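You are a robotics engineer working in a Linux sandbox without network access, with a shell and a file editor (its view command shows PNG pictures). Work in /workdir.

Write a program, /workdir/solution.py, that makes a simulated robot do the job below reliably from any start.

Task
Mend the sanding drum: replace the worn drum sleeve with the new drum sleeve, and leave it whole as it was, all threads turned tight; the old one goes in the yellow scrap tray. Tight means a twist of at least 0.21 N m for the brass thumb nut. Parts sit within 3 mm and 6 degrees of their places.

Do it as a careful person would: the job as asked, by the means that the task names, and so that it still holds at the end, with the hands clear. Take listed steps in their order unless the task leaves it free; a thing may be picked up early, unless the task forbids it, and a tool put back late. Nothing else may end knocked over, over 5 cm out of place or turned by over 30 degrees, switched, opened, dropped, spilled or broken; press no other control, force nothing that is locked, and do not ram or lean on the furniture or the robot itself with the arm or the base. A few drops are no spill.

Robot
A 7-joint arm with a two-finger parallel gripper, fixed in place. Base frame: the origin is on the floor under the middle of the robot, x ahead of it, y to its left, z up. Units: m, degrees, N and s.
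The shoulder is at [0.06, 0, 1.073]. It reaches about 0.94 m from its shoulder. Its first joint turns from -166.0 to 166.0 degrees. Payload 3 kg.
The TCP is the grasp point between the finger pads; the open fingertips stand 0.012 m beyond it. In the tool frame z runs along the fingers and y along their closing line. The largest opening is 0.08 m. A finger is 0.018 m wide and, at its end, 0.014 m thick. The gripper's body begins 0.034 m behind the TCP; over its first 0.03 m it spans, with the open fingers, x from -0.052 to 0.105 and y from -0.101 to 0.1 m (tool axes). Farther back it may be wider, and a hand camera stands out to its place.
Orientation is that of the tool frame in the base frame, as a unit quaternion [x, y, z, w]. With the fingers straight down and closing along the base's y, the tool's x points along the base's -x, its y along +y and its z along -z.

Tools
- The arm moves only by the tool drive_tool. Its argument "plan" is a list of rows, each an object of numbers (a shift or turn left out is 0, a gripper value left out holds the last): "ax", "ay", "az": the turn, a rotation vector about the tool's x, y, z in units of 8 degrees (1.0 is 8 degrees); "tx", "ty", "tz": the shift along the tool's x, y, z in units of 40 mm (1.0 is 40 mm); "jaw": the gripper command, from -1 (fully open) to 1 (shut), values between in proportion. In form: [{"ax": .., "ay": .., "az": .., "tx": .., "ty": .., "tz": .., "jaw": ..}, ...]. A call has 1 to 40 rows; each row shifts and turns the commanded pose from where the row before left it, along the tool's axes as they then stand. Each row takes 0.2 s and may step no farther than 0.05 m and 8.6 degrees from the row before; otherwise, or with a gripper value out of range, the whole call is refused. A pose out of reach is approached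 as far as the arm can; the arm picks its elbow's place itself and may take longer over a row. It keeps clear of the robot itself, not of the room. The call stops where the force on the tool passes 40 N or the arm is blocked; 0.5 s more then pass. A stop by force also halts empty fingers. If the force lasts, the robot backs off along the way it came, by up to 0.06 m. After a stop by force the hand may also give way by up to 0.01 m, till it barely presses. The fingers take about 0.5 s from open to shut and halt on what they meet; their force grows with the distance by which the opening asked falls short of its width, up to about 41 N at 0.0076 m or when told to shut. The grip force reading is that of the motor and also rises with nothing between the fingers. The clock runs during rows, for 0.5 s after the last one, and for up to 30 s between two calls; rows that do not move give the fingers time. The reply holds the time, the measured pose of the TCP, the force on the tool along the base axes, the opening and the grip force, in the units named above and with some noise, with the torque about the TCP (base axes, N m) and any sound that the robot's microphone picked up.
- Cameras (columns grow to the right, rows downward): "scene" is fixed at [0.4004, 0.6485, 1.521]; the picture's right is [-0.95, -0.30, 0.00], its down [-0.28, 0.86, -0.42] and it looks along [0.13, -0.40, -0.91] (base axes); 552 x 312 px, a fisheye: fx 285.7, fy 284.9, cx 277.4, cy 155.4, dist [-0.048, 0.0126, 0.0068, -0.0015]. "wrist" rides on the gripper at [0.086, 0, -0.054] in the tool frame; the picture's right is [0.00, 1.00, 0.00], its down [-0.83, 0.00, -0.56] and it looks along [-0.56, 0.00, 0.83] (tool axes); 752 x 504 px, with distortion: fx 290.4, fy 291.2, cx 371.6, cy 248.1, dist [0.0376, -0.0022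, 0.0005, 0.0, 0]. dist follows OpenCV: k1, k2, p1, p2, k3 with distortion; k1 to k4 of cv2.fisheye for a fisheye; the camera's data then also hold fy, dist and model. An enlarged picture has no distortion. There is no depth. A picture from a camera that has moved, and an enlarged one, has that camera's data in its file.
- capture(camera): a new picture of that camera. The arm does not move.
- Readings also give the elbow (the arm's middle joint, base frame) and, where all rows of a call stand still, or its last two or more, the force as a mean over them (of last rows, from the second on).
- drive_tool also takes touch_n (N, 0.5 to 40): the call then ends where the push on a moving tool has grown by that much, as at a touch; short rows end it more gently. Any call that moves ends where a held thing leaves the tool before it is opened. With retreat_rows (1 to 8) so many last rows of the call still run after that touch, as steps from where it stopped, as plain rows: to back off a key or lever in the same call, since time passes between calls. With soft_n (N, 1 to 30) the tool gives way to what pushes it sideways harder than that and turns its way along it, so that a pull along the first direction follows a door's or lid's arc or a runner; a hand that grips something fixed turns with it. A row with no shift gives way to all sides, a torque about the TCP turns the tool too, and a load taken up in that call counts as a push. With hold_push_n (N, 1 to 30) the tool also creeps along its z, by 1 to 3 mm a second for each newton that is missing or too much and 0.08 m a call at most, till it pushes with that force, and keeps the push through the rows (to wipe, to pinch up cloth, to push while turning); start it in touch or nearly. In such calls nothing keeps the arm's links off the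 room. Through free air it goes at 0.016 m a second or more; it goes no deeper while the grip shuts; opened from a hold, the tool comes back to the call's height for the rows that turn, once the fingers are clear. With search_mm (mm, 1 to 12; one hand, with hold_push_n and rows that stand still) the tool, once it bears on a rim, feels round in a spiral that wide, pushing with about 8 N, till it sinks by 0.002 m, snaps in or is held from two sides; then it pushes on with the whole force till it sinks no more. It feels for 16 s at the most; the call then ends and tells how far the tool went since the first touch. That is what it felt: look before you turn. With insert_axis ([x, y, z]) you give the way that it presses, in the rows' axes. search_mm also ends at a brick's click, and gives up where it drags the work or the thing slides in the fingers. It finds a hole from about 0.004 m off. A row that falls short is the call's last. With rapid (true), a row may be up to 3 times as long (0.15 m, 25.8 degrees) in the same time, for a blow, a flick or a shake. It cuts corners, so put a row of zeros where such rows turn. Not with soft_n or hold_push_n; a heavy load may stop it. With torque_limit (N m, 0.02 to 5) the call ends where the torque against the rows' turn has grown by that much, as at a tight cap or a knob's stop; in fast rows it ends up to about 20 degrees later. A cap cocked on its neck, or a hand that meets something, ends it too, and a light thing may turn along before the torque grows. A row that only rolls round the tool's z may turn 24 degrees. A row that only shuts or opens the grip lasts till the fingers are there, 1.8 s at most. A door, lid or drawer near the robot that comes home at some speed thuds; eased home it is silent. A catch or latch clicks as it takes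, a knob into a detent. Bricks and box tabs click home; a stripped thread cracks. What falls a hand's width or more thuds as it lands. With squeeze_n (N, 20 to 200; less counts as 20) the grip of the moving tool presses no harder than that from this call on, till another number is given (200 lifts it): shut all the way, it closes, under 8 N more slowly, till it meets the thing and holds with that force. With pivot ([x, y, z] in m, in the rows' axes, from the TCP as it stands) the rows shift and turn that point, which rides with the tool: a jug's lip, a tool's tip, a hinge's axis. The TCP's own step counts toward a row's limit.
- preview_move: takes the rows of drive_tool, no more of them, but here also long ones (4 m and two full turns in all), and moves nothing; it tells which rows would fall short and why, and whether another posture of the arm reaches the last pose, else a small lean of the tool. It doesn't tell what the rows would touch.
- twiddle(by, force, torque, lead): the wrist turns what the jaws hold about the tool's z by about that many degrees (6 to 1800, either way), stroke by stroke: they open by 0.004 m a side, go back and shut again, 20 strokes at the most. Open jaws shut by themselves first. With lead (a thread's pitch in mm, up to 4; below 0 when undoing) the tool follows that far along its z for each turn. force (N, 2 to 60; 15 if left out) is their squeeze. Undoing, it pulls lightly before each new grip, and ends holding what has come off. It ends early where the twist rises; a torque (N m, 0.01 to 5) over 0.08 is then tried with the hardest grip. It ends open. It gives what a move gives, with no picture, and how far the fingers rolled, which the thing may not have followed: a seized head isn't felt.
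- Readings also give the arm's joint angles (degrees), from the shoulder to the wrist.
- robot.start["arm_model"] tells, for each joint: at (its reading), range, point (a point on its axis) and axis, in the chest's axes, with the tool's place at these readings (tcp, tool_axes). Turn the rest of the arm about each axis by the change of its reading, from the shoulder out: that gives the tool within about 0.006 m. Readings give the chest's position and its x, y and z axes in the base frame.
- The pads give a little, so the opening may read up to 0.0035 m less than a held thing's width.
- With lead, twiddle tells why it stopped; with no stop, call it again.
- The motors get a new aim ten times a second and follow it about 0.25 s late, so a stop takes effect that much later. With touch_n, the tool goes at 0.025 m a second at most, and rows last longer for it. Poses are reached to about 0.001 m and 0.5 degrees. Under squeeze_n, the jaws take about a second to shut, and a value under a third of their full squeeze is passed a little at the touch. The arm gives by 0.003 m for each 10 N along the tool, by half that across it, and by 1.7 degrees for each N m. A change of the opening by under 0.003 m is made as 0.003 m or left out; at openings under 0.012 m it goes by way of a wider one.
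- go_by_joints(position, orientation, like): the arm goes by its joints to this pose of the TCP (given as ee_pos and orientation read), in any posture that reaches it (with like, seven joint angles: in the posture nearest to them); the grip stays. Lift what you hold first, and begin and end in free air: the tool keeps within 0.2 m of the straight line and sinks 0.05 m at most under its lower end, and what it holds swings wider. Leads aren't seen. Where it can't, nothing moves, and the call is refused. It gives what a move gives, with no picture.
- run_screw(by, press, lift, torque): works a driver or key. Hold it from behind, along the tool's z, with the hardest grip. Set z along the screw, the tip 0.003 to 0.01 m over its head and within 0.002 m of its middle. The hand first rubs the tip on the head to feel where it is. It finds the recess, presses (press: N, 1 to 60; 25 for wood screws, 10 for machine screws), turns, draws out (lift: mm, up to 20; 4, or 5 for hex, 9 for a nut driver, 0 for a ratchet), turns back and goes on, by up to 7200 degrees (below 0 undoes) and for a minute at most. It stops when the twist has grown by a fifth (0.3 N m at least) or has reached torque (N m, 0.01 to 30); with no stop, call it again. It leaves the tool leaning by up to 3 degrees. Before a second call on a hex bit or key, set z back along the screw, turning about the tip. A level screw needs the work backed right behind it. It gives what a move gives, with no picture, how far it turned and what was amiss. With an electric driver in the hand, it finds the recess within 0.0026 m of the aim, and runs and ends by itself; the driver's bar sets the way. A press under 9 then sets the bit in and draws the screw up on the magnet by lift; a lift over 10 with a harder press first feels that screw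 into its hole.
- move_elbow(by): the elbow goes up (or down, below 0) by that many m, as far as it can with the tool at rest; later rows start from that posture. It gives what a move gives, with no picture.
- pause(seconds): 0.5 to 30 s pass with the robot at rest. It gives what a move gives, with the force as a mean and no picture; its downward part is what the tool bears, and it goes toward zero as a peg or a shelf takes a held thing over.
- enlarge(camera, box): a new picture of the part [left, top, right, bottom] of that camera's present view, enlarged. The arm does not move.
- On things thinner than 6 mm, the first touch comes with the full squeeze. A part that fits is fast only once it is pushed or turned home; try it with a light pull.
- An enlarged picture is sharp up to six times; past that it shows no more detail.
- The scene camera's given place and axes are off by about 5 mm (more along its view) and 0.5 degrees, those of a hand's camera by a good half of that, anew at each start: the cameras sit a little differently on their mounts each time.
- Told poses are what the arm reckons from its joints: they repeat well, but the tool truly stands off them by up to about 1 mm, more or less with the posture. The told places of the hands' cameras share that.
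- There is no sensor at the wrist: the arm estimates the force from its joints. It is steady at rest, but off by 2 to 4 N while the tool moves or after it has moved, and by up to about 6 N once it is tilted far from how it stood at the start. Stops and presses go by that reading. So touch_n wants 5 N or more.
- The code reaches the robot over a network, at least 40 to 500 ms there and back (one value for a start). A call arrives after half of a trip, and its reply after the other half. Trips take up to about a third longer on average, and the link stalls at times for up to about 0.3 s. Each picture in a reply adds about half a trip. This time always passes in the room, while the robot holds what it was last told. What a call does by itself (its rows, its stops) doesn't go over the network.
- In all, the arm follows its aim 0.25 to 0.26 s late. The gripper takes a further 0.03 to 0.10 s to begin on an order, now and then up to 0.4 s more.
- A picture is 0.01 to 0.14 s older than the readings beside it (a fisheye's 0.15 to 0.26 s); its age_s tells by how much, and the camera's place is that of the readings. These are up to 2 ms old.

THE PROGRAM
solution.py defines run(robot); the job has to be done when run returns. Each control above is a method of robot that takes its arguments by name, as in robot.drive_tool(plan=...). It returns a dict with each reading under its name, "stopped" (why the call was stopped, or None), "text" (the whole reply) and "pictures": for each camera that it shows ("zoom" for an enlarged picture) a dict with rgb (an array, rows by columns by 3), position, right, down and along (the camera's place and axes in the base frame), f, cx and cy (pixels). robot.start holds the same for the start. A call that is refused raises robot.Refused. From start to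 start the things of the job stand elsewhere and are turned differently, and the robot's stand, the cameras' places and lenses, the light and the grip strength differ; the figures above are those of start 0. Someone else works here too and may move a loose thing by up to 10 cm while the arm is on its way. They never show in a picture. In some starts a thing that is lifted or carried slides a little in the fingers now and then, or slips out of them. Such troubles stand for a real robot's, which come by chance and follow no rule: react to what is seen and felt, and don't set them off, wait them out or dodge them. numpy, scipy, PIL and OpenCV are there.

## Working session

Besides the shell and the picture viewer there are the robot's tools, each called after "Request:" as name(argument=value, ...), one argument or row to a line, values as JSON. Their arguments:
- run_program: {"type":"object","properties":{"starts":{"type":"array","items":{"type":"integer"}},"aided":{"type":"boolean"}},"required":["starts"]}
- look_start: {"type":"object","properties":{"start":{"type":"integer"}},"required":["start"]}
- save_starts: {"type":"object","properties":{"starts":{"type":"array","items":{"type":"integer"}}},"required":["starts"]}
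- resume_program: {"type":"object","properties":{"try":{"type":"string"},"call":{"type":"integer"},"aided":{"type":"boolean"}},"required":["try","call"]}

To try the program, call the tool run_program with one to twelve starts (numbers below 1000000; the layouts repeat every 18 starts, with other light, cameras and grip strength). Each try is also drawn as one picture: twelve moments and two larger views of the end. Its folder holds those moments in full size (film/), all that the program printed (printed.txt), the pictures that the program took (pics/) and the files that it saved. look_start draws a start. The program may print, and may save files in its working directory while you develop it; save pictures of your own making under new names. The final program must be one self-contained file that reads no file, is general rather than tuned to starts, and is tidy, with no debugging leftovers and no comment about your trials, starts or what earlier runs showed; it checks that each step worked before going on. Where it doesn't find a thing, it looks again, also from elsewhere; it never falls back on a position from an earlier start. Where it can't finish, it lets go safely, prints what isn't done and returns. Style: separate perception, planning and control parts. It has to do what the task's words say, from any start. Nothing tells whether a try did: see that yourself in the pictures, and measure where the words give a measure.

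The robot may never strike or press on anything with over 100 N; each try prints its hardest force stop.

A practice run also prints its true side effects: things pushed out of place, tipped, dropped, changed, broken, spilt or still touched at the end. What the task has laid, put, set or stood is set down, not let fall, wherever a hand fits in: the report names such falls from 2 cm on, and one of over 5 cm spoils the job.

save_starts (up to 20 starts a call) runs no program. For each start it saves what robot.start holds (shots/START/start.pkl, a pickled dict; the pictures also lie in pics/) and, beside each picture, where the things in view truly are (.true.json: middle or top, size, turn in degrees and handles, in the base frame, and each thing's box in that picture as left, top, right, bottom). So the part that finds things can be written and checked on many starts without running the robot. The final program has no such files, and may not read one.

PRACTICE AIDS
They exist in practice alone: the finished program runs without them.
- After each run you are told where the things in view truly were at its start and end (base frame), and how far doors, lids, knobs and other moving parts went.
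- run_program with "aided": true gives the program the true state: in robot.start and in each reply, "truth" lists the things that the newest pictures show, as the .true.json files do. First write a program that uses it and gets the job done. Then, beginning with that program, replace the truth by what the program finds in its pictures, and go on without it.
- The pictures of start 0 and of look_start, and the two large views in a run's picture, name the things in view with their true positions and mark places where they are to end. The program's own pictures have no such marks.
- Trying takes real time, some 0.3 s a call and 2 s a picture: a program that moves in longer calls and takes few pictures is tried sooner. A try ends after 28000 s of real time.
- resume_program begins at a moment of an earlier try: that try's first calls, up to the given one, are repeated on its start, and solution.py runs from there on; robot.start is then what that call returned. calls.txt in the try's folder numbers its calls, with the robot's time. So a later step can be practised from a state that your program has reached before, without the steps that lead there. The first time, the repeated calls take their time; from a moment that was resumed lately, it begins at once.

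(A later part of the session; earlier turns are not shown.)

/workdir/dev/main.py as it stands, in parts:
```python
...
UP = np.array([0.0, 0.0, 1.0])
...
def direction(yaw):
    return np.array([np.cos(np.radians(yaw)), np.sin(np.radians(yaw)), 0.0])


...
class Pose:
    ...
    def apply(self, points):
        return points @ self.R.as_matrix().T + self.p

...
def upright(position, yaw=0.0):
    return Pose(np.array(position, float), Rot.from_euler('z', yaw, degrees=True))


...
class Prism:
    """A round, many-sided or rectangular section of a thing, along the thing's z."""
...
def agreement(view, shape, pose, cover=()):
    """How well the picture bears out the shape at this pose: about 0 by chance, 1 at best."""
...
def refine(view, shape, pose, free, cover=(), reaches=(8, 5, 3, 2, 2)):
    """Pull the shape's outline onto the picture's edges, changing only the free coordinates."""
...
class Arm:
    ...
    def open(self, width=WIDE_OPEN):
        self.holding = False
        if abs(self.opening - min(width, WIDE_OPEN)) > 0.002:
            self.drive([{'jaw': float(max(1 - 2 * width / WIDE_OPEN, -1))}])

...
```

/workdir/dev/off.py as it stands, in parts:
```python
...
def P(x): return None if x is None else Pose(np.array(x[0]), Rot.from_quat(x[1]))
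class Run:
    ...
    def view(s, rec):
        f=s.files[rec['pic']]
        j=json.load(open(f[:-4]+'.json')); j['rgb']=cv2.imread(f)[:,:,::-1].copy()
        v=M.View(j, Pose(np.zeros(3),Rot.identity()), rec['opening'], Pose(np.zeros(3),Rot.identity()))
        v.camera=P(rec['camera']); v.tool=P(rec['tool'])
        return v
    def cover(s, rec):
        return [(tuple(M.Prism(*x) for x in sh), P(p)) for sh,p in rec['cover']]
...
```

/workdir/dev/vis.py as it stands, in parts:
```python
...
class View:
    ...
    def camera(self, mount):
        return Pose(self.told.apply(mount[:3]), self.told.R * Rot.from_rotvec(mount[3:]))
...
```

View /workdir/runs/015_start0/film.png

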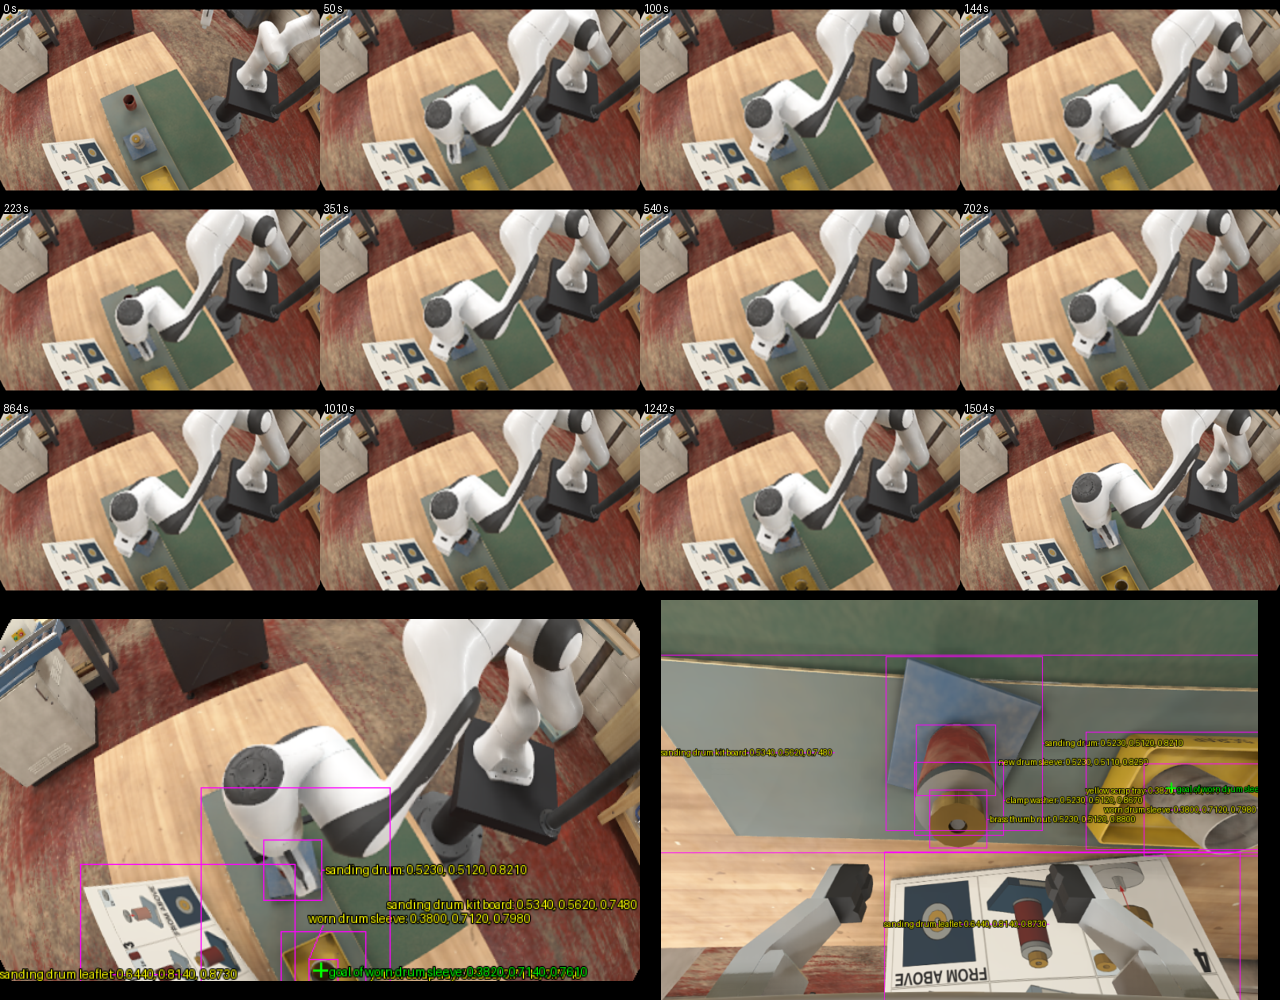

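```bash
cd /workdir; grep -l twiddle dev/*.py runs/*/solution.py; grep -n "twiddle" dev/e*.py dev/lib*.py | cut -c1-200; grep -il "crack" runs/*/log.txt runs/*/printed.txt
```

```text
dev/e2.py
runs/004_start0/solution.py
dev/e2.py:16:        o=a.call('twiddle',by=-1800,force=30,torque=1.0,lead=-1.25); show('twiddle',o)
```

```bash
cd /workdir; n=$(grep -n "> tighten" runs/015_start0/log.txt | head -1 | cut -d: -f1); sed -n "$((n-40)),$((n+150))p" runs/015_start0/log.txt | grep -v "^\[.*\] [<>] \(turn_nut\|grip_nut\)" | cut -c1-200 | tail -120
```

```text
[ 220   363.0]   drive n=8   -> [0.5346 0.5598 0.8927] yaw -184.9 lean 0.3 F[0.0 -1.1 -0.4] Tz -0.07 w 0.0462 g 0 j7 -111  
[ 221   363.0]   enlarge pic#50 [267, 288, 481, 432]
[ 221   363.0]     fit NUT [0.5337 0.5594 0.8805] yaw 48.3 tilt 0.0 q 0.80 err_mm [-0.3 -1.6 0.5] true yaw -28.0 tilt 0 (0.1s)
[ 222   364.6]   drive n=1   -> [0.5341 0.5585 0.8951] yaw -185.4 lean 0.4 F[0.0 -0.9 -1.3] Tz -0.10 w 0.0462 g 0 j7 -111  
[ 223   365.6]   drive n=1   -> [0.5341 0.5584 0.8951] yaw -185.4 lean 0.3 F[-0.8 -0.7 -1.0] Tz -0.04 w 0.0462 g 0 j7 -110  
[ 224   366.6]   drive n=1   -> [0.5338 0.5590 0.8949] yaw -185.4 lean 0.3 F[-1.2 -1.4 -1.2] Tz -0.02 w 0.0462 g 0 j7 -110  
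[ 225   368.3]   drive n=1 {'squeeze_n': 200} jaw=1.00 -> [0.5339 0.5602 0.8950] yaw -185.3 lean 0.5 F[-0.9 1.1 -1.3] Tz -0.09 w 0.0301 g 41 j7 -110  
[ 226   369.3]   drive n=1   -> [0.5339 0.5602 0.8950] yaw -185.3 lean 0.5 F[-1.3 1.0 0.0] Tz -0.08 w 0.0301 g 41 j7 -110  
[ 227   372.7]   drive n=13 {'torque_limit': 0.4}  -> [0.5340 0.5604 0.8943] yaw -5.5 lean 0.2 F[-0.5 3.1 2.1] Tz -0.11 w 0.0301 g 41 j7 56  
[ 228   373.9]   drive n=1  jaw=-0.16 -> [0.5341 0.5594 0.8932] yaw -5.5 lean 0.2 F[-1.0 0.5 1.0] Tz -0.09 w 0.0462 g 0 j7 56  
[ 229   376.5]   drive n=9   -> [0.5336 0.5596 0.8935] yaw -184.9 lean 0.3 F[-0.9 -0.9 -0.1] Tz -0.19 w 0.0462 g 0 j7 -111  
[ 230   376.5]   enlarge pic#51 [271, 281, 486, 425]
[ 230   376.5]     fit NUT [0.5336 0.5590 0.8798] yaw -131.9 tilt 0.0 q 0.80 err_mm [-0.4 -1.0 -0.2] true yaw 152.0 tilt 0 (0.1s)
[ 231   378.8]   drive n=1 {'squeeze_n': 200} jaw=1.00 -> [0.5335 0.5602 0.8935] yaw -185.4 lean 0.2 F[-1.1 1.8 -0.3] Tz -0.03 w 0.0301 g 41 j7 -110  
[ 232   379.8]   drive n=1   -> [0.5335 0.5602 0.8935] yaw -185.4 lean 0.2 F[-1.6 1.5 1.4] Tz -0.04 w 0.0301 g 41 j7 -110  
[ 233   383.2]   drive n=13 {'torque_limit': 0.4}  -> [0.5341 0.5601 0.8931] yaw -5.4 lean 0.2 F[-0.2 2.7 1.7] Tz -0.09 w 0.0301 g 41 j7 56  
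[ 234   384.9]   drive n=1  jaw=-0.16 -> [0.5341 0.5600 0.8930] yaw -5.4 lean 0.2 F[-2.0 -1.5 -0.1] Tz -0.07 w 0.0462 g 0 j7 56  
[ 235   387.5]   drive n=9   -> [0.5330 0.5600 0.8912] yaw -185.0 lean 0.2 F[-1.7 -0.2 0.0] Tz -0.12 w 0.0462 g 0 j7 -111  
[ 236   387.5]   enlarge pic#52 [273, 283, 488, 427]
[ 236   387.5]     fit NUT [0.5336 0.5589 0.8791] yaw 48.1 tilt 0.0 q 0.78 err_mm [-0.4 -1.1 0.1] true yaw -28.0 tilt 0 (0.1s)
[ 237   389.1]   drive n=1   -> [0.5340 0.5586 0.8940] yaw -185.2 lean 0.2 F[-1.0 1.1 -0.8] Tz -0.02 w 0.0462 g 0 j7 -111  
[ 238   390.3]   drive n=1 {'squeeze_n': 200} jaw=1.00 -> [0.5341 0.5598 0.8938] yaw -185.2 lean 0.2 F[-0.5 3.7 -0.8] Tz -0.07 w 0.0301 g 41 j7 -111  
[ 238   390.3] > tighten 
[ 239   392.9]   drive n=9 {'torque_limit': 0.4}  -> [0.5332 0.5595 0.8933] yaw -5.5 lean 0.2 F[-0.3 4.0 -0.9] Tz -0.12 w 0.0301 g 41 j7 56  
[ 240   394.9]   drive n=1  jaw=-0.16 -> [0.5333 0.5595 0.8933] yaw -5.8 lean 0.2 F[-0.2 -2.9 -1.2] Tz -0.08 w 0.0462 g 0 j7 57  
[ 241   397.4]   drive n=8   -> [0.5335 0.5581 0.8927] yaw -184.8 lean 0.3 F[-3.0 0.9 1.0] Tz -0.22 w 0.0462 g 0 j7 -111  
[ 242   397.4]   enlarge pic#53 [267, 279, 482, 423]
[ 242   397.4]     fit NUT [0.5334 0.5585 0.8782] yaw -132.3 tilt 0.0 q 0.80 err_mm [0.4 -1.5 0.2] true yaw 151.0 tilt 0 (0.1s)
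[ 243   399.1]   drive n=1 {'squeeze_n': 200} jaw=1.00 -> [0.5335 0.5593 0.8924] yaw -185.3 lean 0.3 F[-1.8 3.0 1.1] Tz -0.19 w 0.0301 g 41 j7 -111  
[ 244   403.0]   drive n=9 {'torque_limit': 0.4}  -> [0.5336 0.5592 0.8918] yaw -5.5 lean 0.2 F[-1.7 2.0 0.2] Tz -0.07 w 0.0301 g 41 j7 56  
[ 245   404.2]   drive n=1  jaw=-0.16 -> [0.5339 0.5582 0.8922] yaw -5.0 lean 0.2 F[-0.7 -1.2 0.2] Tz 0.03 w 0.0462 g 0 j7 56  
[ 246   406.7]   drive n=8   -> [0.5341 0.5592 0.8925] yaw -184.6 lean 0.3 F[0.8 -0.1 0.8] Tz -0.06 w 0.0462 g 0 j7 -111  
[ 247   406.7]   enlarge pic#54 [272, 279, 487, 423]
[ 247   406.7]     fit NUT [0.5334 0.5579 0.8777] yaw 47.5 tilt 0.0 q 0.78 err_mm [0.4 -1.1 0.7] true yaw -28.0 tilt 0 (0.1s)
[ 248   408.3]   drive n=1   -> [0.5337 0.5571 0.8918] yaw -185.0 lean 0.3 F[0.1 -1.1 0.2] Tz -0.06 w 0.0462 g 0 j7 -111  
[ 249   409.3]   drive n=1   -> [0.5337 0.5571 0.8919] yaw -185.0 lean 0.3 F[0.1 -1.1 0.3] Tz -0.05 w 0.0462 g 0 j7 -111  
[ 250   410.3]   drive n=1   -> [0.5336 0.5579 0.8920] yaw -185.6 lean 0.3 F[1.1 -1.4 0.9] Tz -0.10 w 0.0462 g 0 j7 -110  
[ 251   411.5]   drive n=1 {'squeeze_n': 200} jaw=1.00 -> [0.5336 0.5589 0.8919] yaw -185.6 lean 0.3 F[1.9 1.9 0.6] Tz -0.09 w 0.0301 g 41 j7 -110  
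[ 252   414.1]   drive n=9 {'torque_limit': 0.4}  -> [0.5334 0.5588 0.8915] yaw -5.8 lean 0.2 F[-2.6 3.4 0.0] Tz -0.09 w 0.0301 g 41 j7 57  
[ 253   415.3]   drive n=1  jaw=-0.16 -> [0.5334 0.5578 0.8914] yaw -5.5 lean 0.4 F[-1.3 0.1 -1.1] Tz -0.01 w 0.0462 g 0 j7 56  
[ 254   417.7]   drive n=8   -> [0.5332 0.5580 0.8922] yaw -185.2 lean 0.1 F[-1.7 0.4 -1.6] Tz -0.04 w 0.0462 g 0 j7 -111  
[ 255   417.7]   enlarge pic#55 [270, 276, 485, 420]
[ 255   417.7]     fit NUT [0.5336 0.5578 0.8767] yaw -132.7 tilt 0.0 q 0.78 err_mm [0.6 -1.2 -0.3] true yaw 152.0 tilt 0 (0.1s)
[ 256   419.3]   drive n=1   -> [0.5333 0.5578 0.8917] yaw -185.6 lean 0.2 F[-1.7 -0.1 -0.9] Tz -0.10 w 0.0462 g 0 j7 -110  
[ 257   420.5]   drive n=1 {'squeeze_n': 200} jaw=1.00 -> [0.5335 0.5587 0.8915] yaw -185.6 lean 0.2 F[0.0 2.1 -1.2] Tz -0.08 w 0.0301 g 41 j7 -110  
[ 258   423.1]   drive n=9 {'torque_limit': 0.4}  -> [0.5337 0.5587 0.8909] yaw -6.0 lean 0.2 F[-3.0 3.4 0.3] Tz -0.09 w 0.0301 g 42 j7 57  
[ 259   425.2]   drive n=1  jaw=-0.16 -> [0.5338 0.5587 0.8909] yaw -6.3 lean 0.3 F[-1.2 -0.3 -1.1] Tz -0.04 w 0.0462 g 0 j7 57  
[ 260   427.7]   drive n=8   -> [0.5336 0.5577 0.8905] yaw -185.5 lean 0.0 F[-0.4 -0.3 1.0] Tz -0.13 w 0.0462 g 0 j7 -110  
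[ 261   427.7]   enlarge pic#56 [270, 279, 485, 423]
[ 261   427.7]     fit NUT [0.5335 0.5573 0.8759] yaw 46.9 tilt 0.0 q 0.78 err_mm [0.5 -1.7 -0.1] true yaw -29.0 tilt 0 (0.1s)
[ 262   430.0]   drive n=1 {'squeeze_n': 200} jaw=1.00 -> [0.5334 0.5583 0.8905] yaw -185.6 lean 0.0 F[-0.6 1.6 0.3] Tz -0.12 w 0.0301 g 41 j7 -110  
[ 263   432.6]   drive n=9 {'torque_limit': 0.4}  -> [0.5334 0.5583 0.8898] yaw -6.0 lean 0.2 F[-2.7 4.6 0.4] Tz -0.08 w 0.0301 g 41 j7 57  
[ 264   434.6]   drive n=1  jaw=-0.16 -> [0.5335 0.5583 0.8898] yaw -6.3 lean 0.2 F[-1.2 0.0 0.7] Tz -0.01 w 0.0462 g 0 j7 57  
[ 265   437.0]   drive n=8   -> [0.5338 0.5580 0.8894] yaw -185.2 lean 0.4 F[-0.6 -0.6 1.1] Tz -0.08 w 0.0462 g 0 j7 -110  
[ 266   437.0]   enlarge pic#57 [272, 280, 487, 424]
[ 266   437.0]     fit NUT [0.5332 0.5573 0.8751] yaw -133.4 tilt 0.0 q 0.78 err_mm [0.2 -1.7 0.1] true yaw 151.0 tilt 0 (0.1s)
[ 267   439.4]   drive n=1 {'squeeze_n': 200} jaw=1.00 -> [0.5338 0.5582 0.8895] yaw -185.6 lean 0.4 F[-1.6 3.9 0.5] Tz -0.06 w 0.0301 g 41 j7 -110  
[ 268   442.0]   drive n=9 {'torque_limit': 0.4}  -> [0.5332 0.5583 0.8888] yaw -5.8 lean 0.1 F[-0.5 3.6 -0.4] Tz -0.16 w 0.0301 g 41 j7 57  
[ 269   443.2]   drive n=1  jaw=-0.16 -> [0.5333 0.5574 0.8889] yaw -5.3 lean 0.1 F[1.1 0.8 -0.8] Tz -0.11 w 0.0462 g 0 j7 57  
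[ 270   445.8]   drive n=9   -> [0.5336 0.5575 0.8884] yaw -185.3 lean 0.2 F[-1.2 -2.4 0.6] Tz -0.09 w 0.0462 g 0 j7 -110  
[ 271   445.8]   enlarge pic#58 [271, 281, 486, 425]
[ 271   445.8]     fit NUT [0.5333 0.5573 0.8747] yaw 46.4 tilt 0.0 q 0.79 err_mm [0.3 -0.7 0.7] true yaw -29.0 tilt 0 (0.1s)
[ 272   447.6]   drive n=1 {'squeeze_n': 200} jaw=1.00 -> [0.5334 0.5582 0.8891] yaw -185.5 lean 0.2 F[-0.9 -1.6 0.2] Tz -0.06 w 0.0301 g 41 j7 -110  
[ 273   450.2]   drive n=9 {'torque_limit': 0.4}  -> [0.5331 0.5580 0.8886] yaw -5.8 lean 0.1 F[-1.0 1.3 1.9] Tz -0.05 w 0.0301 g 42 j7 57  
[ 274   451.2]   drive n=1  jaw=-0.16 -> [0.5332 0.5573 0.8880] yaw -5.7 lean 0.1 F[-0.9 -0.6 1.1] Tz -0.18 w 0.0462 g 0 j7 57  
[ 275   453.7]   drive n=8   -> [0.5338 0.5575 0.8883] yaw -185.4 lean 0.2 F[-1.5 -1.1 -0.9] Tz -0.01 w 0.0462 g 0 j7 -110  
[ 276   453.7]   enlarge pic#59 [271, 280, 486, 424]
[ 276   453.7]     fit NUT [0.5332 0.5571 0.8737] yaw -134.0 tilt 0.0 q 0.80 err_mm [0.2 -0.9 -0.3] true yaw 151.0 tilt 0 (0.1s)
[ 277   455.5]   drive n=1 {'squeeze_n': 200} jaw=1.00 -> [0.5342 0.5581 0.8880] yaw -185.6 lean 0.3 F[-1.6 0.4 -0.4] Tz -0.04 w 0.0301 g 41 j7 -110  
[ 278   458.2]   drive n=9 {'torque_limit': 0.4}  -> [0.5328 0.5584 0.8872] yaw -5.6 lean 0.1 F[-5.2 -1.7 1.1] Tz -0.07 w 0.0301 g 41 j7 57  
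[ 279   459.4]   drive n=1  jaw=-0.16 -> [0.5332 0.5574 0.8874] yaw -5.7 lean 0.1 F[-2.0 -1.2 0.2] Tz -0.05 w 0.0462 g 0 j7 57  
[ 280   461.8]   drive n=8   -> [0.5329 0.5584 0.8875] yaw -185.2 lean 0.1 F[-1.0 1.9 0.1] Tz -0.18 w 0.0462 g 0 j7 -110  
[ 281   461.8]   enlarge pic#60 [274, 278, 489, 422]
[ 281   461.8]     fit NUT [0.5332 0.5569 0.8732] yaw 46.0 tilt 0.0 q 0.82 err_mm [0.2 -1.1 0.2] true yaw -28.0 tilt 0 (0.1s)
[ 282   463.4]   drive n=1   -> [0.5336 0.5573 0.8876] yaw -185.7 lean 0.1 F[-2.0 1.8 -0.2] Tz -0.10 w 0.0462 g 0 j7 -110  
[ 283   464.6]   drive n=1 {'squeeze_n': 200} jaw=1.00 -> [0.5334 0.5577 0.8875] yaw -185.7 lean 0.1 F[-0.3 4.5 0.0] Tz -0.12 w 0.0301 g 40 j7 -110  
[ 284   466.4]   drive n=5 {'torque_limit': 0.4}  -> [0.5331 0.5575 0.8872] yaw 84.4 lean 0.0 F[-0.8 2.2 -1.0] Tz 0.01 w 0.0301 g 41 j7 -26  
[ 284   466.4] > ease_home 90
[ 285   467.6]   drive n=2   -> [0.5331 0.5575 0.8872] yaw 84.4 lean 0.0 F[-1.4 1.1 -0.9] Tz 0.04 w 0.0301 g 41 j7 -26  
[ 286   469.2]   drive n=4 {'torque_limit': 0.3}  -> [0.5331 0.5575 0.8871] yaw 68.5 lean 0.0 F[-1.1 2.1 -2.0] Tz -0.06 w 0.0301 g 41 j7 -12  
[ 287   470.8]   drive n=4 {'torque_limit': 0.3}  -> [0.5330 0.5575 0.8870] yaw 52.5 lean 0.0 F[0.6 3.5 -0.1] Tz -0.03 w 0.0301 g 41 j7 3  
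[ 288   472.4]   drive n=4 {'torque_limit': 0.3}  -> [0.5330 0.5576 0.8870] yaw 36.7 lean 0.0 F[-1.3 2.6 1.5] Tz -0.07 w 0.0301 g 42 j7 18  
[ 289   474.0]   drive n=4 {'torque_limit': 0.3}  -> [0.5330 0.5579 0.8868] yaw 20.4 lean 0.0 F[-1.5 3.2 2.6] Tz -0.06 w 0.0301 g 41 j7 33  
[ 290   475.6]   drive n=4 {'torque_limit': 0.3}  -> [0.5330 0.5580 0.8867] yaw 4.4 lean 0.0 F[-1.5 3.4 0.0] Tz 0.07 w 0.0301 g 41 j7 48  
[ 291   477.2]   drive n=4 {'torque_limit': 0.3}  -> [0.5330 0.5580 0.8867] yaw -11.4 lean 0.0 F[1.1 5.0 1.7] Tz 0.02 w 0.0301 g 41 j7 62  
[ 291   477.2] < ease_home = False
[ 292   479.3]   drive n=1  jaw=-0.16 -> [0.5331 0.5580 0.8867] yaw -11.4 lean 0.0 F[1.0 -0.3 1.6] Tz 0.02 w 0.0462 g 0 j7 62  
[ 293   481.9]   drive n=9   -> [0.5323 0.5573 0.8867] yaw -185.0 lean 0.1 F[-0.7 0.1 -0.6] Tz 0.02 w 0.0462 g 0 j7 -110  
[ 294   481.9]   enlarge pic#61 [271, 277, 486, 421]
[ 294   481.9]     fit NUT [0.5330 0.5568 0.8722] yaw -139.6 tilt 0.0 q 0.89 err_mm [0.0 -1.2 0.2] true yaw 146.0 tilt 0 (0.1s)
[ 295   484.2]   drive n=1 {'squeeze_n': 200} jaw=1.00 -> [0.5328 0.5574 0.8863] yaw -185.4 lean 0.3 F[-0.6 4.3 -0.1] Tz -0.03 w 0.0301 g 41 j7 -110  
[ 295   484.2] > ease_home 180
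[ 296   485.4]   drive n=2   -> [0.5331 0.5575 0.8864] yaw -185.4 lean 0.3 F[-1.8 2.4 -0.1] Tz 0.01 w 0.0301 g 41 j7 -110  
[ 297   487.1]   drive n=4 {'torque_limit': 0.3}  -> [0.5331 0.5574 0.8864] yaw -200.9 lean 0.3 F[1.4 5.0 2.8] Tz 0.14 w 0.0301 g 41 j7 -96  
[ 298   488.5]   drive n=4 {'torque_limit': 0.3}  -> [0.5333 0.5567 0.8866] yaw -208.7 lean 0.0 F[-2.3 0.0 0.8] Tz -0.41 w 0.0304 g 41 j7 -89 STOP row 4: the torque grew by the amount asked; the c 
[ 299   489.7]   drive n=2   -> [0.5333 0.5567 0.8866] yaw -208.4 lean 0.1 F[-1.7 -3.9 2.4] Tz -0.24 w 0.0301 g 41 j7 -89  
[ 300   490.9]   drive n=1  jaw=-0.16 -> [0.5331 0.5570 0.8866] yaw -208.4 lean 0.2 F[-0.8 -0.3 0.6] Tz -0.07 w 0.0462 g 0 j7 -89  
[ 301   492.1]   drive n=2   -> [0.5332 0.5569 0.8866] yaw -208.4 lean 0.2 F[-0.9 -0.3 0.7] Tz -0.05 w 0.0462 g 0 j7 -89  
[ 301   492.1] < ease_home = False
[ 302   493.3]   drive n=2   -> [0.5328 0.5571 0.8866] yaw -184.5 lean 0.1 F[0.7 -1.1 -0.1] Tz -0.13 w 0.0462 g 0 j7 -111  
[ 303   493.3]   enlarge pic#62 [271, 278, 486, 422]
[ 303   493.3]     fit NUT [0.5341 0.5556 0.8729] yaw -162.9 tilt 0.0 q 0.79 err_mm [1.1 -1.4 0.9] true yaw 129.0 tilt 0 (0.1s)
[ 304   494.9]   drive n=1   -> [0.5343 0.5558 0.8879] yaw -184.8 lean 0.2 F[0.2 -1.2 -0.4] Tz -0.04 w 0.0462 g 0 j7 -111  
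[ 305   495.9]   drive n=1   -> [0.5338 0.5560 0.8874] yaw -185.3 lean 0.2 F[0.2 -1.0 -0.3] Tz -0.03 w 0.0462 g 0 j7 -110  
[ 306   497.7]   drive n=1 {'squeeze_n': 200} jaw=1.00 -> [0.5338 0.5564 0.8876] yaw -185.2 lean 0.2 F[-0.1 0.9 1.1] Tz -0.11 w 0.0325 g 41 j7 -110  
[ 307   499.3]   drive n=2 {'torque_limit': 0.4}  -> [0.5342 0.5559 0.8875] yaw -209.5 lean 0.1 F[0.3 -1.4 0.8] Tz 0.09 w 0.0304 g 40 j7 -88 STOP row 2: the torque grew by the amount asked; the c 
[ 307   499.3] > ease_home 180
[ 308   500.6]   drive n=2   -> [0.5342 0.5559 0.8875] yaw -209.5 lean 0.1 F[2.1 -1.6 1.7] Tz -0.08 w 0.0301 g 40 j7 -88  
[ 309   501.6]   drive n=4 {'torque_limit': 0.3}  -> [0.5341 0.5559 0.8874] yaw -210.4 lean 0.0 F[-1.1 -0.5 0.6] Tz -0.54 w 0.0301 g 40 j7 -87 STOP row 2: the torque grew by the amount asked; the c 
[ 310   502.8]   drive n=4 {'torque_limit': 0.3}  -> [0.5341 0.5559 0.8874] yaw -211.3 lean 0.0 F[-2.0 -1.4 0.8] Tz -0.39 w 0.0301 g 40 j7 -86 STOP row 2: the torque grew by the amount asked; the c 
[ 311   504.0]   drive n=4 {'torque_limit': 0.3}  -> [0.5342 0.5558 0.8872] yaw -212.2 lean 0.1 F[-1.2 -0.1 -1.3] Tz -0.51 w 0.0304 g 40 j7 -86 STOP row 2: the torque grew by the amount asked; the c 
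[ 312   505.2]   drive n=2   -> [0.5343 0.5558 0.8872] yaw -211.8 lean 0.1 F[-1.1 -2.1 0.6] Tz -0.31 w 0.0301 g 40 j7 -86  
[ 313   506.4]   drive n=1  jaw=-0.16 -> [0.5343 0.5558 0.8872] yaw -211.2 lean 0.1 F[-0.7 -0.6 -1.4] Tz -0.08 w 0.0462 g 0 j7 -86  
[ 314   507.6]   drive n=2   -> [0.5343 0.5558 0.8872] yaw -211.2 lean 0.1 F[-0.6 -0.5 -1.3] Tz -0.09 w 0.0462 g 0 j7 -86  
[ 314   507.6] < ease_home = False
[ 315   508.8]   drive n=2   -> [0.5337 0.5560 0.8870] yaw -184.4 lean 0.2 F[-1.0 -0.8 0.4] Tz -0.14 w 0.0462 g 0 j7 -111  
[ 316   508.8]   enlarge pic#63 [271, 279, 486, 423]
[ 316   508.8]     fit NUT [0.5336 0.5551 0.8724] yaw -189.9 tilt 0.0 q 0.88 err_mm [0.6 -0.9 0.4] true yaw 125.0 tilt 0 (0.1s)
[ 317   510.6]   drive n=1 {'squeeze_n': 200} jaw=1.00 -> [0.5340 0.5561 0.8870] yaw -184.6 lean 0.2 F[-0.5 1.2 0.5] Tz -0.04 w 0.0325 g 41 j7 -111  
[ 317   510.6] > ease_home 180
```

```bash
cd /workdir; cat > dev/t_dims.py <<'EOF'
import sys; sys.path.insert(0,'/workdir/dev')
from off import *
from main import Prism
np.set_printoptions(precision=2, suppress=True, linewidth=160)
var = {
 'round163': ((Prism(0.0163,0,0.016,bore=0.00525),), ()),
 'round161': ((Prism(0.0161,0.0032,0.016,bore=0.00525),), ()),
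 'round162': ((Prism(0.0162,0.0032,0.016,bore=0.00525),), ()),
 'gon': ((Prism(0.01593,0.0032,0.016,bore=0.00525,sides=12),), M.SPIN),
}
res={k:{} for k in var}
for s in (0,1,2,3,4,6,8,12):
    r=Run(f'runs/015_start{s}')
    recs=[x for x in r.fits if x['tag']=='NUT' and x['result'] is not None and x['q']>0.7 and x['pic']<70]
    for rec in recs[::2]:
        t=rec['truth'].get('brass thumb nut')
        if t is None or t['tilt']>3: continue
        v=r.view(rec)
        if v.f[0]<400: continue
        c=np.array(t['centre']); p0=P(rec['result'])
        if np.linalg.norm(p0.apply(0.008*UP)-c)>0.005: continue
        d=np.linalg.norm(v.tool.p-c)
        kind='held' if v.opening<0.034 else ('between' if d<0.02 else 'far')
        for k,(sh,extra) in var.items():
            g=[M.upright(p0.p,a) for a in ((0,10,20) if extra else (0,))]
            best=None
            for gg in g:
                p=M.refine(v,sh,gg,M.SHIFT+extra,r.cover(rec)); q=M.agreement(v,sh,p,r.cover(rec))
                if best is None or q>best[0]: best=(q,p)
            q,p=best
            e=(p.apply(0.008*UP)-c)*1000
            y=v.tool.yaw; e=np.array([e@M.direction(y),e@M.direction(y+90),e[2]])
            res[k].setdefault((kind,s),[]).append(np.append(e,q))
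for k in var:
    print(k)
    for key in sorted(res[k]):
        a=np.array(res[k][key]); print('  ',key,len(a),a.mean(0),a.std(0))
EOF
python3 dev/t_dims.py
```

```text
round163
   ('between', 0) 17 [ 0.13  0.34 -0.03  0.8 ] [0.51 1.08 0.23 0.05]
   ('between', 1) 7 [ 0.64 -0.98 -0.17  0.75] [0.44 0.31 0.33 0.01]
   ('between', 2) 7 [-1.28  1.08  0.69  0.73] [0.2  0.33 0.35 0.01]
   ('between', 3) 11 [ 2.36 -0.45  1.12  0.77] [0.31 0.36 0.36 0.01]
   ('between', 4) 17 [ 1.03 -0.09 -0.5   0.8 ] [1.45 0.33 0.28 0.05]
   ('between', 6) 7 [0.79 0.72 0.39 0.73] [0.41 0.35 0.21 0.02]
   ('between', 8) 7 [ 0.53 -1.12  0.52  0.77] [0.43 0.2  0.34 0.02]
   ('between', 12) 5 [2.17 0.39 0.19 0.73] [0.26 0.17 0.24 0.01]
   ('far', 0) 2 [ 0.04 -0.28 -0.25  0.78] [0.14 0.21 0.66 0.01]
   ('far', 1) 2 [-0.16 -0.72 -0.42  0.79] [0.08 0.06 0.46 0.02]
   ('far', 2) 4 [-0.17  1.46  0.03  0.84] [0.45 0.4  0.34 0.03]
   ('far', 3) 3 [ 1.6  -1.    0.42  0.84] [0.36 0.3  0.58 0.01]
   ('far', 4) 3 [ 0.41  0.57 -0.69  0.85] [1.27 0.47 0.41 0.03]
   ('far', 6) 1 [1.24 0.73 0.23 0.86] [0. 0. 0. 0.]
   ('far', 8) 2 [-0.13 -1.28  0.28  0.76] [0.01 0.06 0.75 0.05]
   ('far', 12) 7 [ 2.07  0.18 -0.11  0.77] [0.38 0.46 0.22 0.03]
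   ('held', 0) 4 [ 0.6   0.45 -0.27  0.78] [0.53 1.06 0.25 0.02]
   ('held', 2) 4 [ 2.57 -0.35 -0.1   0.73] [0.27 0.36 0.09 0.04]
   ('held', 3) 13 [-0.64  0.24  1.    0.75] [0.65 0.18 0.42 0.03]
   ('held', 4) 4 [ 1.64 -0.06 -0.75  0.76] [1.01 0.45 0.64 0.03]
   ('held', 6) 1 [0.73 0.62 1.24 0.68] [0. 0. 0. 0.]
   ('held', 8) 7 [-0.09  0.98  0.35  0.78] [0.48 0.98 0.31 0.01]
   ('held', 12) 8 [ 0.1  -0.18  0.22  0.76] [0.55 0.35 0.23 0.03]
round161
   ('between', 0) 17 [-0.88  0.29  0.61  0.94] [0.47 1.07 0.23 0.03]
   ('between', 1) 7 [-0.12 -0.98  0.31  0.91] [0.26 0.28 0.31 0.03]
   ('between', 2) 7 [-1.49  0.96  0.86  0.92] [0.24 0.34 0.3  0.04]
   ('between', 3) 11 [ 1.4  -0.44  1.77  0.92] [0.3  0.38 0.35 0.01]
   ('between', 4) 17 [ 0.18 -0.11  0.06  0.91] [1.12 0.33 0.25 0.03]
   ('between', 6) 7 [-0.36  0.68  1.09  0.89] [0.37 0.35 0.2  0.01]
   ('between', 8) 7 [-0.06 -1.09  0.91  0.92] [0.28 0.2  0.25 0.01]
   ('between', 12) 5 [1.04 0.36 0.82 0.88] [0.23 0.17 0.24 0.  ]
   ('far', 0) 2 [-0.66 -0.27  0.48  0.91] [0.36 0.14 0.18 0.  ]
   ('far', 1) 2 [-0.7  -0.75  0.18  0.9 ] [0.56 0.03 0.01 0.02]
   ('far', 2) 4 [-0.97  1.5   0.91  0.92] [0.26 0.45 0.07 0.02]
   ('far', 3) 3 [ 0.9  -0.95  1.24  0.92] [0.23 0.31 0.11 0.  ]
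   ('far', 4) 3 [-0.39  0.56  0.17  0.93] [0.9  0.48 0.02 0.02]
   ('far', 6) 1 [0.3  0.7  1.11 0.91] [0. 0. 0. 0.]
   ('far', 8) 2 [-0.54 -1.28  0.73  0.91] [0.62 0.01 0.09 0.01]
   ('far', 12) 7 [1.09 0.15 0.81 0.9 ] [0.4  0.45 0.26 0.01]
   ('held', 0) 4 [-0.63  0.46  0.47  0.95] [0.44 1.06 0.26 0.02]
   ('held', 2) 4 [ 1.02 -0.4   0.82  0.89] [0.17 0.38 0.17 0.02]
   ('held', 3) 13 [-1.73  0.22  1.69  0.92] [0.37 0.18 0.21 0.03]
   ('held', 4) 4 [ 0.55 -0.06 -0.05  0.93] [0.96 0.44 0.59 0.01]
   ('held', 6) 1 [0.81 0.63 1.19 0.87] [0. 0. 0. 0.]
   ('held', 8) 7 [-0.94  1.02  0.9   0.95] [0.33 0.97 0.22 0.01]
   ('held', 12) 8 [-1.05 -0.23  0.91  0.91] [0.53 0.32 0.2  0.05]
round162
   ('between', 0) 17 [-0.48  0.32  0.34  0.94] [0.49 1.08 0.24 0.03]
   ('between', 1) 7 [ 0.01 -0.96  0.22  0.93] [0.33 0.31 0.33 0.03]
   ('between', 2) 7 [-1.39  1.01  0.79  0.97] [0.31 0.33 0.35 0.03]
   ('between', 3) 11 [ 1.77 -0.45  1.52  0.92] [0.3  0.37 0.35 0.01]
   ('between', 4) 17 [ 0.37 -0.11 -0.07  0.94] [1.28 0.32 0.25 0.03]
   ('between', 6) 7 [0.09 0.7  0.81 0.89] [0.37 0.35 0.2  0.01]
   ('between', 8) 7 [ 0.27 -1.08  0.69  0.92] [0.27 0.2  0.25 0.01]
   ('between', 12) 5 [1.3  0.37 0.67 0.91] [0.34 0.16 0.31 0.05]
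   ('far', 0) 2 [-0.2  -0.26  0.    0.91] [0.39 0.12 0.18 0.01]
   ('far', 1) 2 [-0.53 -0.74 -0.02  0.94] [0.32 0.03 0.23 0.03]
   ('far', 2) 4 [-0.62  1.47  0.51  0.94] [0.35 0.43 0.17 0.02]
   ('far', 3) 3 [ 1.28 -0.96  0.81  0.92] [0.2  0.33 0.19 0.  ]
   ('far', 4) 3 [-0.03  0.58 -0.23  0.94] [1.03 0.47 0.17 0.03]
   ('far', 6) 1 [0.71 0.71 0.71 0.92] [0. 0. 0. 0.]
   ('far', 8) 2 [-0.14 -1.25  0.31  0.92] [0.58 0.01 0.15 0.01]
   ('far', 12) 7 [1.5  0.16 0.42 0.91] [0.42 0.45 0.26 0.01]
   ('held', 0) 4 [-0.22  0.45  0.21  0.94] [0.44 1.06 0.27 0.02]
   ('held', 2) 4 [ 1.25 -0.43  0.68  0.86] [0.23 0.35 0.21 0.04]
   ('held', 3) 13 [-1.36  0.23  1.46  0.9 ] [0.35 0.18 0.21 0.03]
   ('held', 4) 4 [ 0.97 -0.06 -0.33  0.93] [0.97 0.44 0.6  0.01]
   ('held', 6) 1 [0.75 0.6  1.23 0.93] [0. 0. 0. 0.]
   ('held', 8) 7 [-0.58  1.01  0.66  0.96] [0.4  0.99 0.28 0.01]
   ('held', 12) 8 [-0.72 -0.23  0.71  0.9 ] [0.56 0.32 0.22 0.04]
gon
   ('between', 0) 17 [-0.95  0.27  0.67  1.  ] [0.48 1.06 0.24 0.  ]
   ('between', 1) 7 [-0.18 -0.95  0.34  1.  ] [0.15 0.3  0.36 0.  ]
   ('between', 2) 7 [-1.46  1.01  0.84  1.  ] [0.15 0.33 0.36 0.  ]
   ('between', 3) 11 [ 1.36 -0.42  1.79  1.  ] [0.28 0.4  0.35 0.  ]
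   ('between', 4) 17 [ 0.02 -0.12  0.16  1.  ] [1.17 0.33 0.23 0.  ]
   ('between', 6) 7 [-0.72  0.69  1.32  1.  ] [0.4  0.35 0.2  0.  ]
   ('between', 8) 7 [-0.1  -1.11  0.94  1.  ] [0.26 0.2  0.25 0.  ]
   ('between', 12) 5 [0.66 0.37 1.04 1.  ] [0.19 0.17 0.26 0.  ]
   ('far', 0) 2 [-0.81 -0.31  0.64  1.  ] [0.44 0.17 0.1  0.  ]
   ('far', 1) 2 [-0.93 -0.72  0.38  1.  ] [0.62 0.02 0.07 0.  ]
   ('far', 2) 4 [-1.09  1.52  1.02  1.  ] [0.24 0.42 0.05 0.  ]
   ('far', 3) 3 [ 0.74 -0.95  1.4   1.  ] [0.22 0.29 0.09 0.  ]
   ('far', 4) 3 [-0.52  0.55  0.29  1.  ] [0.9  0.49 0.02 0.  ]
   ('far', 6) 1 [0.11 0.73 1.29 1.  ] [0. 0. 0. 0.]
   ('far', 8) 2 [-0.77 -1.32  0.98  1.  ] [0.66 0.   0.06 0.  ]
   ('far', 12) 7 [0.78 0.16 1.09 1.  ] [0.34 0.45 0.23 0.  ]
   ('held', 0) 4 [-0.56  0.47  0.43  0.99] [0.67 1.06 0.43 0.  ]
   ('held', 2) 4 [ 0.74 -0.41  0.99  0.94] [0.14 0.39 0.13 0.02]
   ('held', 3) 13 [-1.69  0.22  1.65  0.95] [0.41 0.17 0.17 0.02]
   ('held', 4) 4 [ 0.43 -0.05  0.01  0.99] [0.92 0.43 0.57 0.01]
   ('held', 6) 1 [0.53 0.62 1.36 1.  ] [0. 0. 0. 0.]
   ('held', 8) 7 [-1.08  1.01  0.98  0.98] [0.34 0.99 0.23 0.01]
   ('held', 12) 8 [-1.26 -0.25  1.03  0.96] [0.52 0.31 0.21 0.01]
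```

```bash
cd /workdir; python3 - <<'EOF'
import json,glob,numpy as np
for s in range(18):
    fs=glob.glob(f'shots/{s}/**/*.true.json',recursive=True)
    T={}
    for f in fs:
        d=json.load(open(f))
        d=d if isinstance(d,list) else d.get('things',d)
        for t in d: T[t['name']]=t
    if s==0: print({k:{kk:vv for kk,vv in v.items() if kk!='box'} for k,v in T.items()})
    b=T.get('sanding drum kit board'); dr=T.get('sanding drum')
    if not b or not dr: print(s,list(T)); continue
    y=np.radians(dr['yaw']); R=np.array([[np.cos(y),np.sin(y)],[-np.sin(y),np.cos(y)]])
    o=np.array(dr['centre'][:2])
    out=f"{s:2d} drum {o} yaw {dr['yaw']} face {np.degrees(np.arctan2(o[1],o[0]-0.06)):.0f} |"
    for n in ('sanding drum kit board','sanding drum leaflet','yellow scrap tray','new drum sleeve'):
        t=T.get(n)
        if t: out+=f" {n.split()[-1]} {np.round(R@(np.array(t.get('centre',t.get('top'))[:2])-o),3)} y{t.get('yaw')}"
    print(out)
EOF
```

```text
{'new drum sleeve': {'name': 'new drum sleeve', 'centre': [0.643, 0.395, 0.794], 'size': [0.054, 0.053, 0.074], 'yaw': 166.0, 'tilt': 0, 'foot_top_z': [0.757, 0.831]}, 'clamp washer': {'name': 'clamp washer', 'centre': [0.534, 0.562, 0.867], 'size': [0.055, 0.052, 0.009], 'yaw': -45.0, 'tilt': 0, 'foot_top_z': [0.863, 0.872]}, 'brass thumb nut': {'name': 'brass thumb nut', 'centre': [0.534, 0.562, 0.88], 'size': [0.033, 0.033, 0.016], 'yaw': -45.0, 'tilt': 0, 'foot_top_z': [0.872, 0.888]}, 'worn drum sleeve': {'name': 'worn drum sleeve', 'centre': [0.534, 0.562, 0.825], 'size': [0.054, 0.053, 0.074], 'yaw': -45.0, 'tilt': 0, 'foot_top_z': [0.788, 0.862]}, 'yellow scrap tray': {'name': 'yellow scrap tray', 'top': [0.382, 0.714, 0.761], 'size': [0.14, 0.11], 'yaw': -45.0}}
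0 ['new drum sleeve', 'clamp washer', 'brass thumb nut', 'worn drum sleeve', 'yellow scrap tray']
 1 drum [0.428 0.597] yaw -45.0 face 58 | board [0. 0.] y-45.0 tray [-0.215  0.   ] y-45.0 sleeve [0.245 0.023] y-17.0
2 ['new drum sleeve', 'clamp washer', 'brass thumb nut', 'worn drum sleeve', 'yellow scrap tray']
 3 drum [0.499 0.527] yaw -45.0 face 50 | board [0. 0.] y-45.0 tray [-0.215  0.   ] y-45.0 sleeve [0.124 0.005] y86.0
 4 drum [0.534 0.562] yaw -45.0 face 50 | board [0. 0.] y-45.0 tray [-0.215 -0.   ] y-45.0 sleeve [0.24  0.069] y-44.0
5 ['new drum sleeve', 'clamp washer', 'brass thumb nut', 'worn drum sleeve', 'yellow scrap tray']
6 ['new drum sleeve', 'clamp washer', 'brass thumb nut', 'worn drum sleeve', 'yellow scrap tray', 'sanding drum']
7 ['new drum sleeve', 'clamp washer', 'brass thumb nut', 'worn drum sleeve', 'yellow scrap tray', 'sanding drum']
 8 drum [0.625 0.07 ] yaw -90.0 face 7 | board [0. 0.] y-90.0 tray [-0.215  0.   ] y-90.0 sleeve [ 0.103 -0.039] y-88.0
9 ['new drum sleeve', 'clamp washer', 'brass thumb nut', 'worn drum sleeve', 'yellow scrap tray', 'sanding drum']
10 drum [0.393 0.562] yaw -45.0 face 59 | board [0. 0.] y-45.0 tray [-0.215 -0.   ] y-45.0 sleeve [0.136 0.004] y-68.0
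11 ['new drum sleeve', 'clamp washer', 'brass thumb nut', 'worn drum sleeve', 'yellow scrap tray', 'sanding drum']
12 ['new drum sleeve', 'clamp washer', 'brass thumb nut', 'worn drum sleeve', 'yellow scrap tray']
13 ['new drum sleeve', 'clamp washer', 'brass thumb nut', 'worn drum sleeve', 'yellow scrap tray']
14 ['new drum sleeve', 'clamp washer', 'brass thumb nut', 'worn drum sleeve', 'yellow scrap tray']
15 drum [0.463 0.633] yaw -45.0 face 58 | board [0. 0.] y-45.0 tray [-0.215  0.   ] y-45.0 sleeve [0.112 0.01 ] y-163.0
16 ['new drum sleeve', 'clamp washer', 'brass thumb nut', 'worn drum sleeve', 'yellow scrap tray']
17 ['new drum sleeve', 'clamp washer', 'brass thumb nut', 'worn drum sleeve', 'yellow scrap tray']
```

```bash
cd /workdir; cat > dev/t_dims2.py <<'EOF'
import sys; sys.path.insert(0,'/workdir/dev')
from off import *
from main import Prism
np.set_printoptions(precision=2, suppress=True, linewidth=160)
shapes={'NUT':((Prism(0.01593,0.0032,0.016,bore=0.00525,sides=12),),M.SPIN,0.016),
        'WASHER':((Prism(0.02742,0,0.009,bore=0.0055),),(),0.009),
        'SLEEVE':((Prism(0.0271,0,0.074,bore=0.0251),),(),0.074)}
for s in (0,1,2,3,4,6,8,12):
    r=Run(f'runs/015_start{s}'); res={}
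    for rec in r.fits:
        if rec['tag'] not in shapes or rec['result'] is None or rec['q']<0.7 or rec['pic']>70: continue
        t=rec['truth'].get(rec['name'])
        if t is None or t['tilt']>3: continue
        sh,extra,h=shapes[rec['tag']]
        c=np.array(t['centre']); p0=P(rec['result'])
        if np.linalg.norm(p0.apply(h/2*UP)-c)>0.005: continue
        v=r.view(rec)
        if v.f[0]<400: continue
        if rec['tag']=='NUT' and rec['pic']%3: continue
        best=None
        for gg in [M.upright(p0.p,a) for a in ((0,10,20) if extra else (0,))]:
            p=M.refine(v,sh,gg,M.SHIFT+extra+(M.TILT if 3 in rec['free'] else ()),r.cover(rec)); q=M.agreement(v,sh,p,r.cover(rec))
            if best is None or q>best[0]: best=(q,p)
        q,p=best
        e=(p.apply(h/2*UP)-c)*1000
        res.setdefault(rec['name'].split()[-1] if rec['tag']!='SLEEVE' else rec['name'].split()[0],[]).append([e[2],q,np.linalg.norm(c-v.camera.p)*1000])
    print(s,' '.join(f"| {k} n{len(a)} dz {np.mean(a,0)[0]:.2f}±{np.std(a,0)[0]:.2f} q {np.mean(a,0)[1]:.2f}" for k,a in sorted(res.items())))
EOF
python3 dev/t_dims2.py; ls runs/013_start10; grep -h -i leaflet runs/015_start*/fits.pkl -c; python3 - <<'EOF'
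import pickle,numpy as np
for s in (0,1,2,3,4,6,8,12):
    f=pickle.load(open(f'/workdir/runs/015_start{s}/fits.pkl','rb'))
    T=f[8]['truth']; T2=f[-1]['truth']
    dr=T['sanding drum']; y=np.radians(dr['yaw']); R=np.array([[np.cos(y),np.sin(y)],[-np.sin(y),np.cos(y)]]); o=np.array(dr['centre'][:2])
    print(s,dr['yaw'],[(n,np.round(R@(np.array(t['centre'][:2])-o),3),t['size'],t['yaw'],t.get('tilt'),t.get('foot_top_z')) for n,t in T2.items() if 'leaflet' in n or 'rag' in n])
    print('   drum yaw', [x['truth']['sanding drum']['yaw'] for x in f[6:60:6]])
EOF
```

```text
0 | new n5 dz 0.34±0.47 q 0.91 | nut n14 dz 0.81±0.27 q 1.00 | washer n8 dz 0.67±0.41 q 0.95 | worn n4 dz 0.45±0.37 q 0.96
1 | new n4 dz 0.21±0.32 q 0.93 | nut n7 dz 0.33±0.32 q 1.00 | washer n8 dz 0.42±0.42 q 0.92 | worn n4 dz 0.30±0.12 q 0.93
2 | new n4 dz 0.68±0.46 q 0.94 | nut n10 dz 0.89±0.24 q 0.98 | washer n11 dz 1.10±0.40 q 0.92 | worn n4 dz 0.66±0.45 q 0.94
3 | new n5 dz 1.41±0.64 q 0.92 | nut n17 dz 1.82±0.25 q 0.97 | washer n8 dz 1.82±0.34 q 0.94 | worn n4 dz 1.86±0.31 q 0.94
4 | new n4 dz 0.22±0.14 q 0.90 | nut n15 dz 0.23±0.27 q 1.00 | washer n8 dz 0.30±0.41 q 0.95 | worn n4 dz 0.22±0.21 q 0.95
6 | new n4 dz 0.89±0.62 q 0.94 | nut n6 dz 1.40±0.23 q 1.00 | washer n36 dz 1.12±0.34 q 0.94 | worn n4 dz 1.19±0.23 q 0.94
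8 | new n5 dz 0.54±0.40 q 0.92 | nut n9 dz 1.01±0.23 q 1.00 | washer n8 dz 0.98±0.37 q 0.95 | worn n4 dz 1.01±0.08 q 0.95
12 | new n4 dz 0.26±0.50 q 0.94 | nut n10 dz 1.04±0.21 q 0.99 | washer n7 dz 0.89±0.45 q 0.91 | worn n4 dz 0.69±0.33 q 0.91
calls.txt
film
film.png
pics
printed.txt
recs.pkl
solution.py
127
43
79
72
100
201
87
51
0 -45.0 [('sanding drum leaflet', array([-0.1  ,  0.256]), [0.42, 0.193, 0.265], -34.0, 0, [0.74, 1.005])]
   drum yaw [-45.0, -45.0, -45.0, -45.0, -45.0, -45.0, -45.0, -45.0, -45.0]
1 -45.0 [('sanding drum leaflet', array([-0.067,  0.269]), [0.42, 0.193, 0.265], -59.0, 0, [0.74, 1.005])]
   drum yaw [-45.0, -45.0, -45.0, -45.0, -45.0, -45.0, -45.0, -45.0, -45.0]
2 -45.0 [('sanding drum leaflet', array([-0.066,  0.247]), [0.42, 0.193, 0.265], -44.0, 0, [0.74, 1.005])]
   drum yaw [-45.0, -45.0, -45.0, -45.0, -45.0, -45.0, -45.0, -45.0, -45.0]
3 -45.0 [('sanding drum leaflet', array([-0.096,  0.235]), [0.42, 0.193, 0.265], -42.0, 0, [0.74, 1.005])]
   drum yaw [-45.0, -45.0, -45.0, -45.0, -45.0, -45.0, -45.0, -45.0, -45.0]
4 -45.0 [('sanding drum leaflet', array([-0.123,  0.291]), [0.42, 0.193, 0.265], -46.0, 0, [0.74, 1.005])]
   drum yaw [-45.0, -45.0, -45.0, -45.0, -45.0, -45.0, -45.0, -45.0, -45.0]
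6 -45.0 [('sanding drum leaflet', array([-0.036,  0.237]), [0.42, 0.193, 0.265], -51.0, 0, [0.74, 1.005])]
   drum yaw [-45.0, -45.0, -45.0, -45.0, -45.0, -45.0, -45.0, -45.0, -45.0]
8 -90.0 [('sanding drum leaflet', array([0.003, 0.267]), [0.42, 0.193, 0.265], -84.0, 0, [0.74, 1.005])]
   drum yaw [-90.0, -90.0, -90.0, -90.0, -90.0, -90.0, -90.0, -90.0, -90.0]
12 -45.0 [('sanding drum leaflet', array([-0.042,  0.269]), [0.42, 0.193, 0.265], -33.0, 0, [0.74, 1.005])]
   drum yaw [-45.0, -45.0, -45.0, -45.0, -45.0, -45.0, -45.0, -45.0, -45.0]
```

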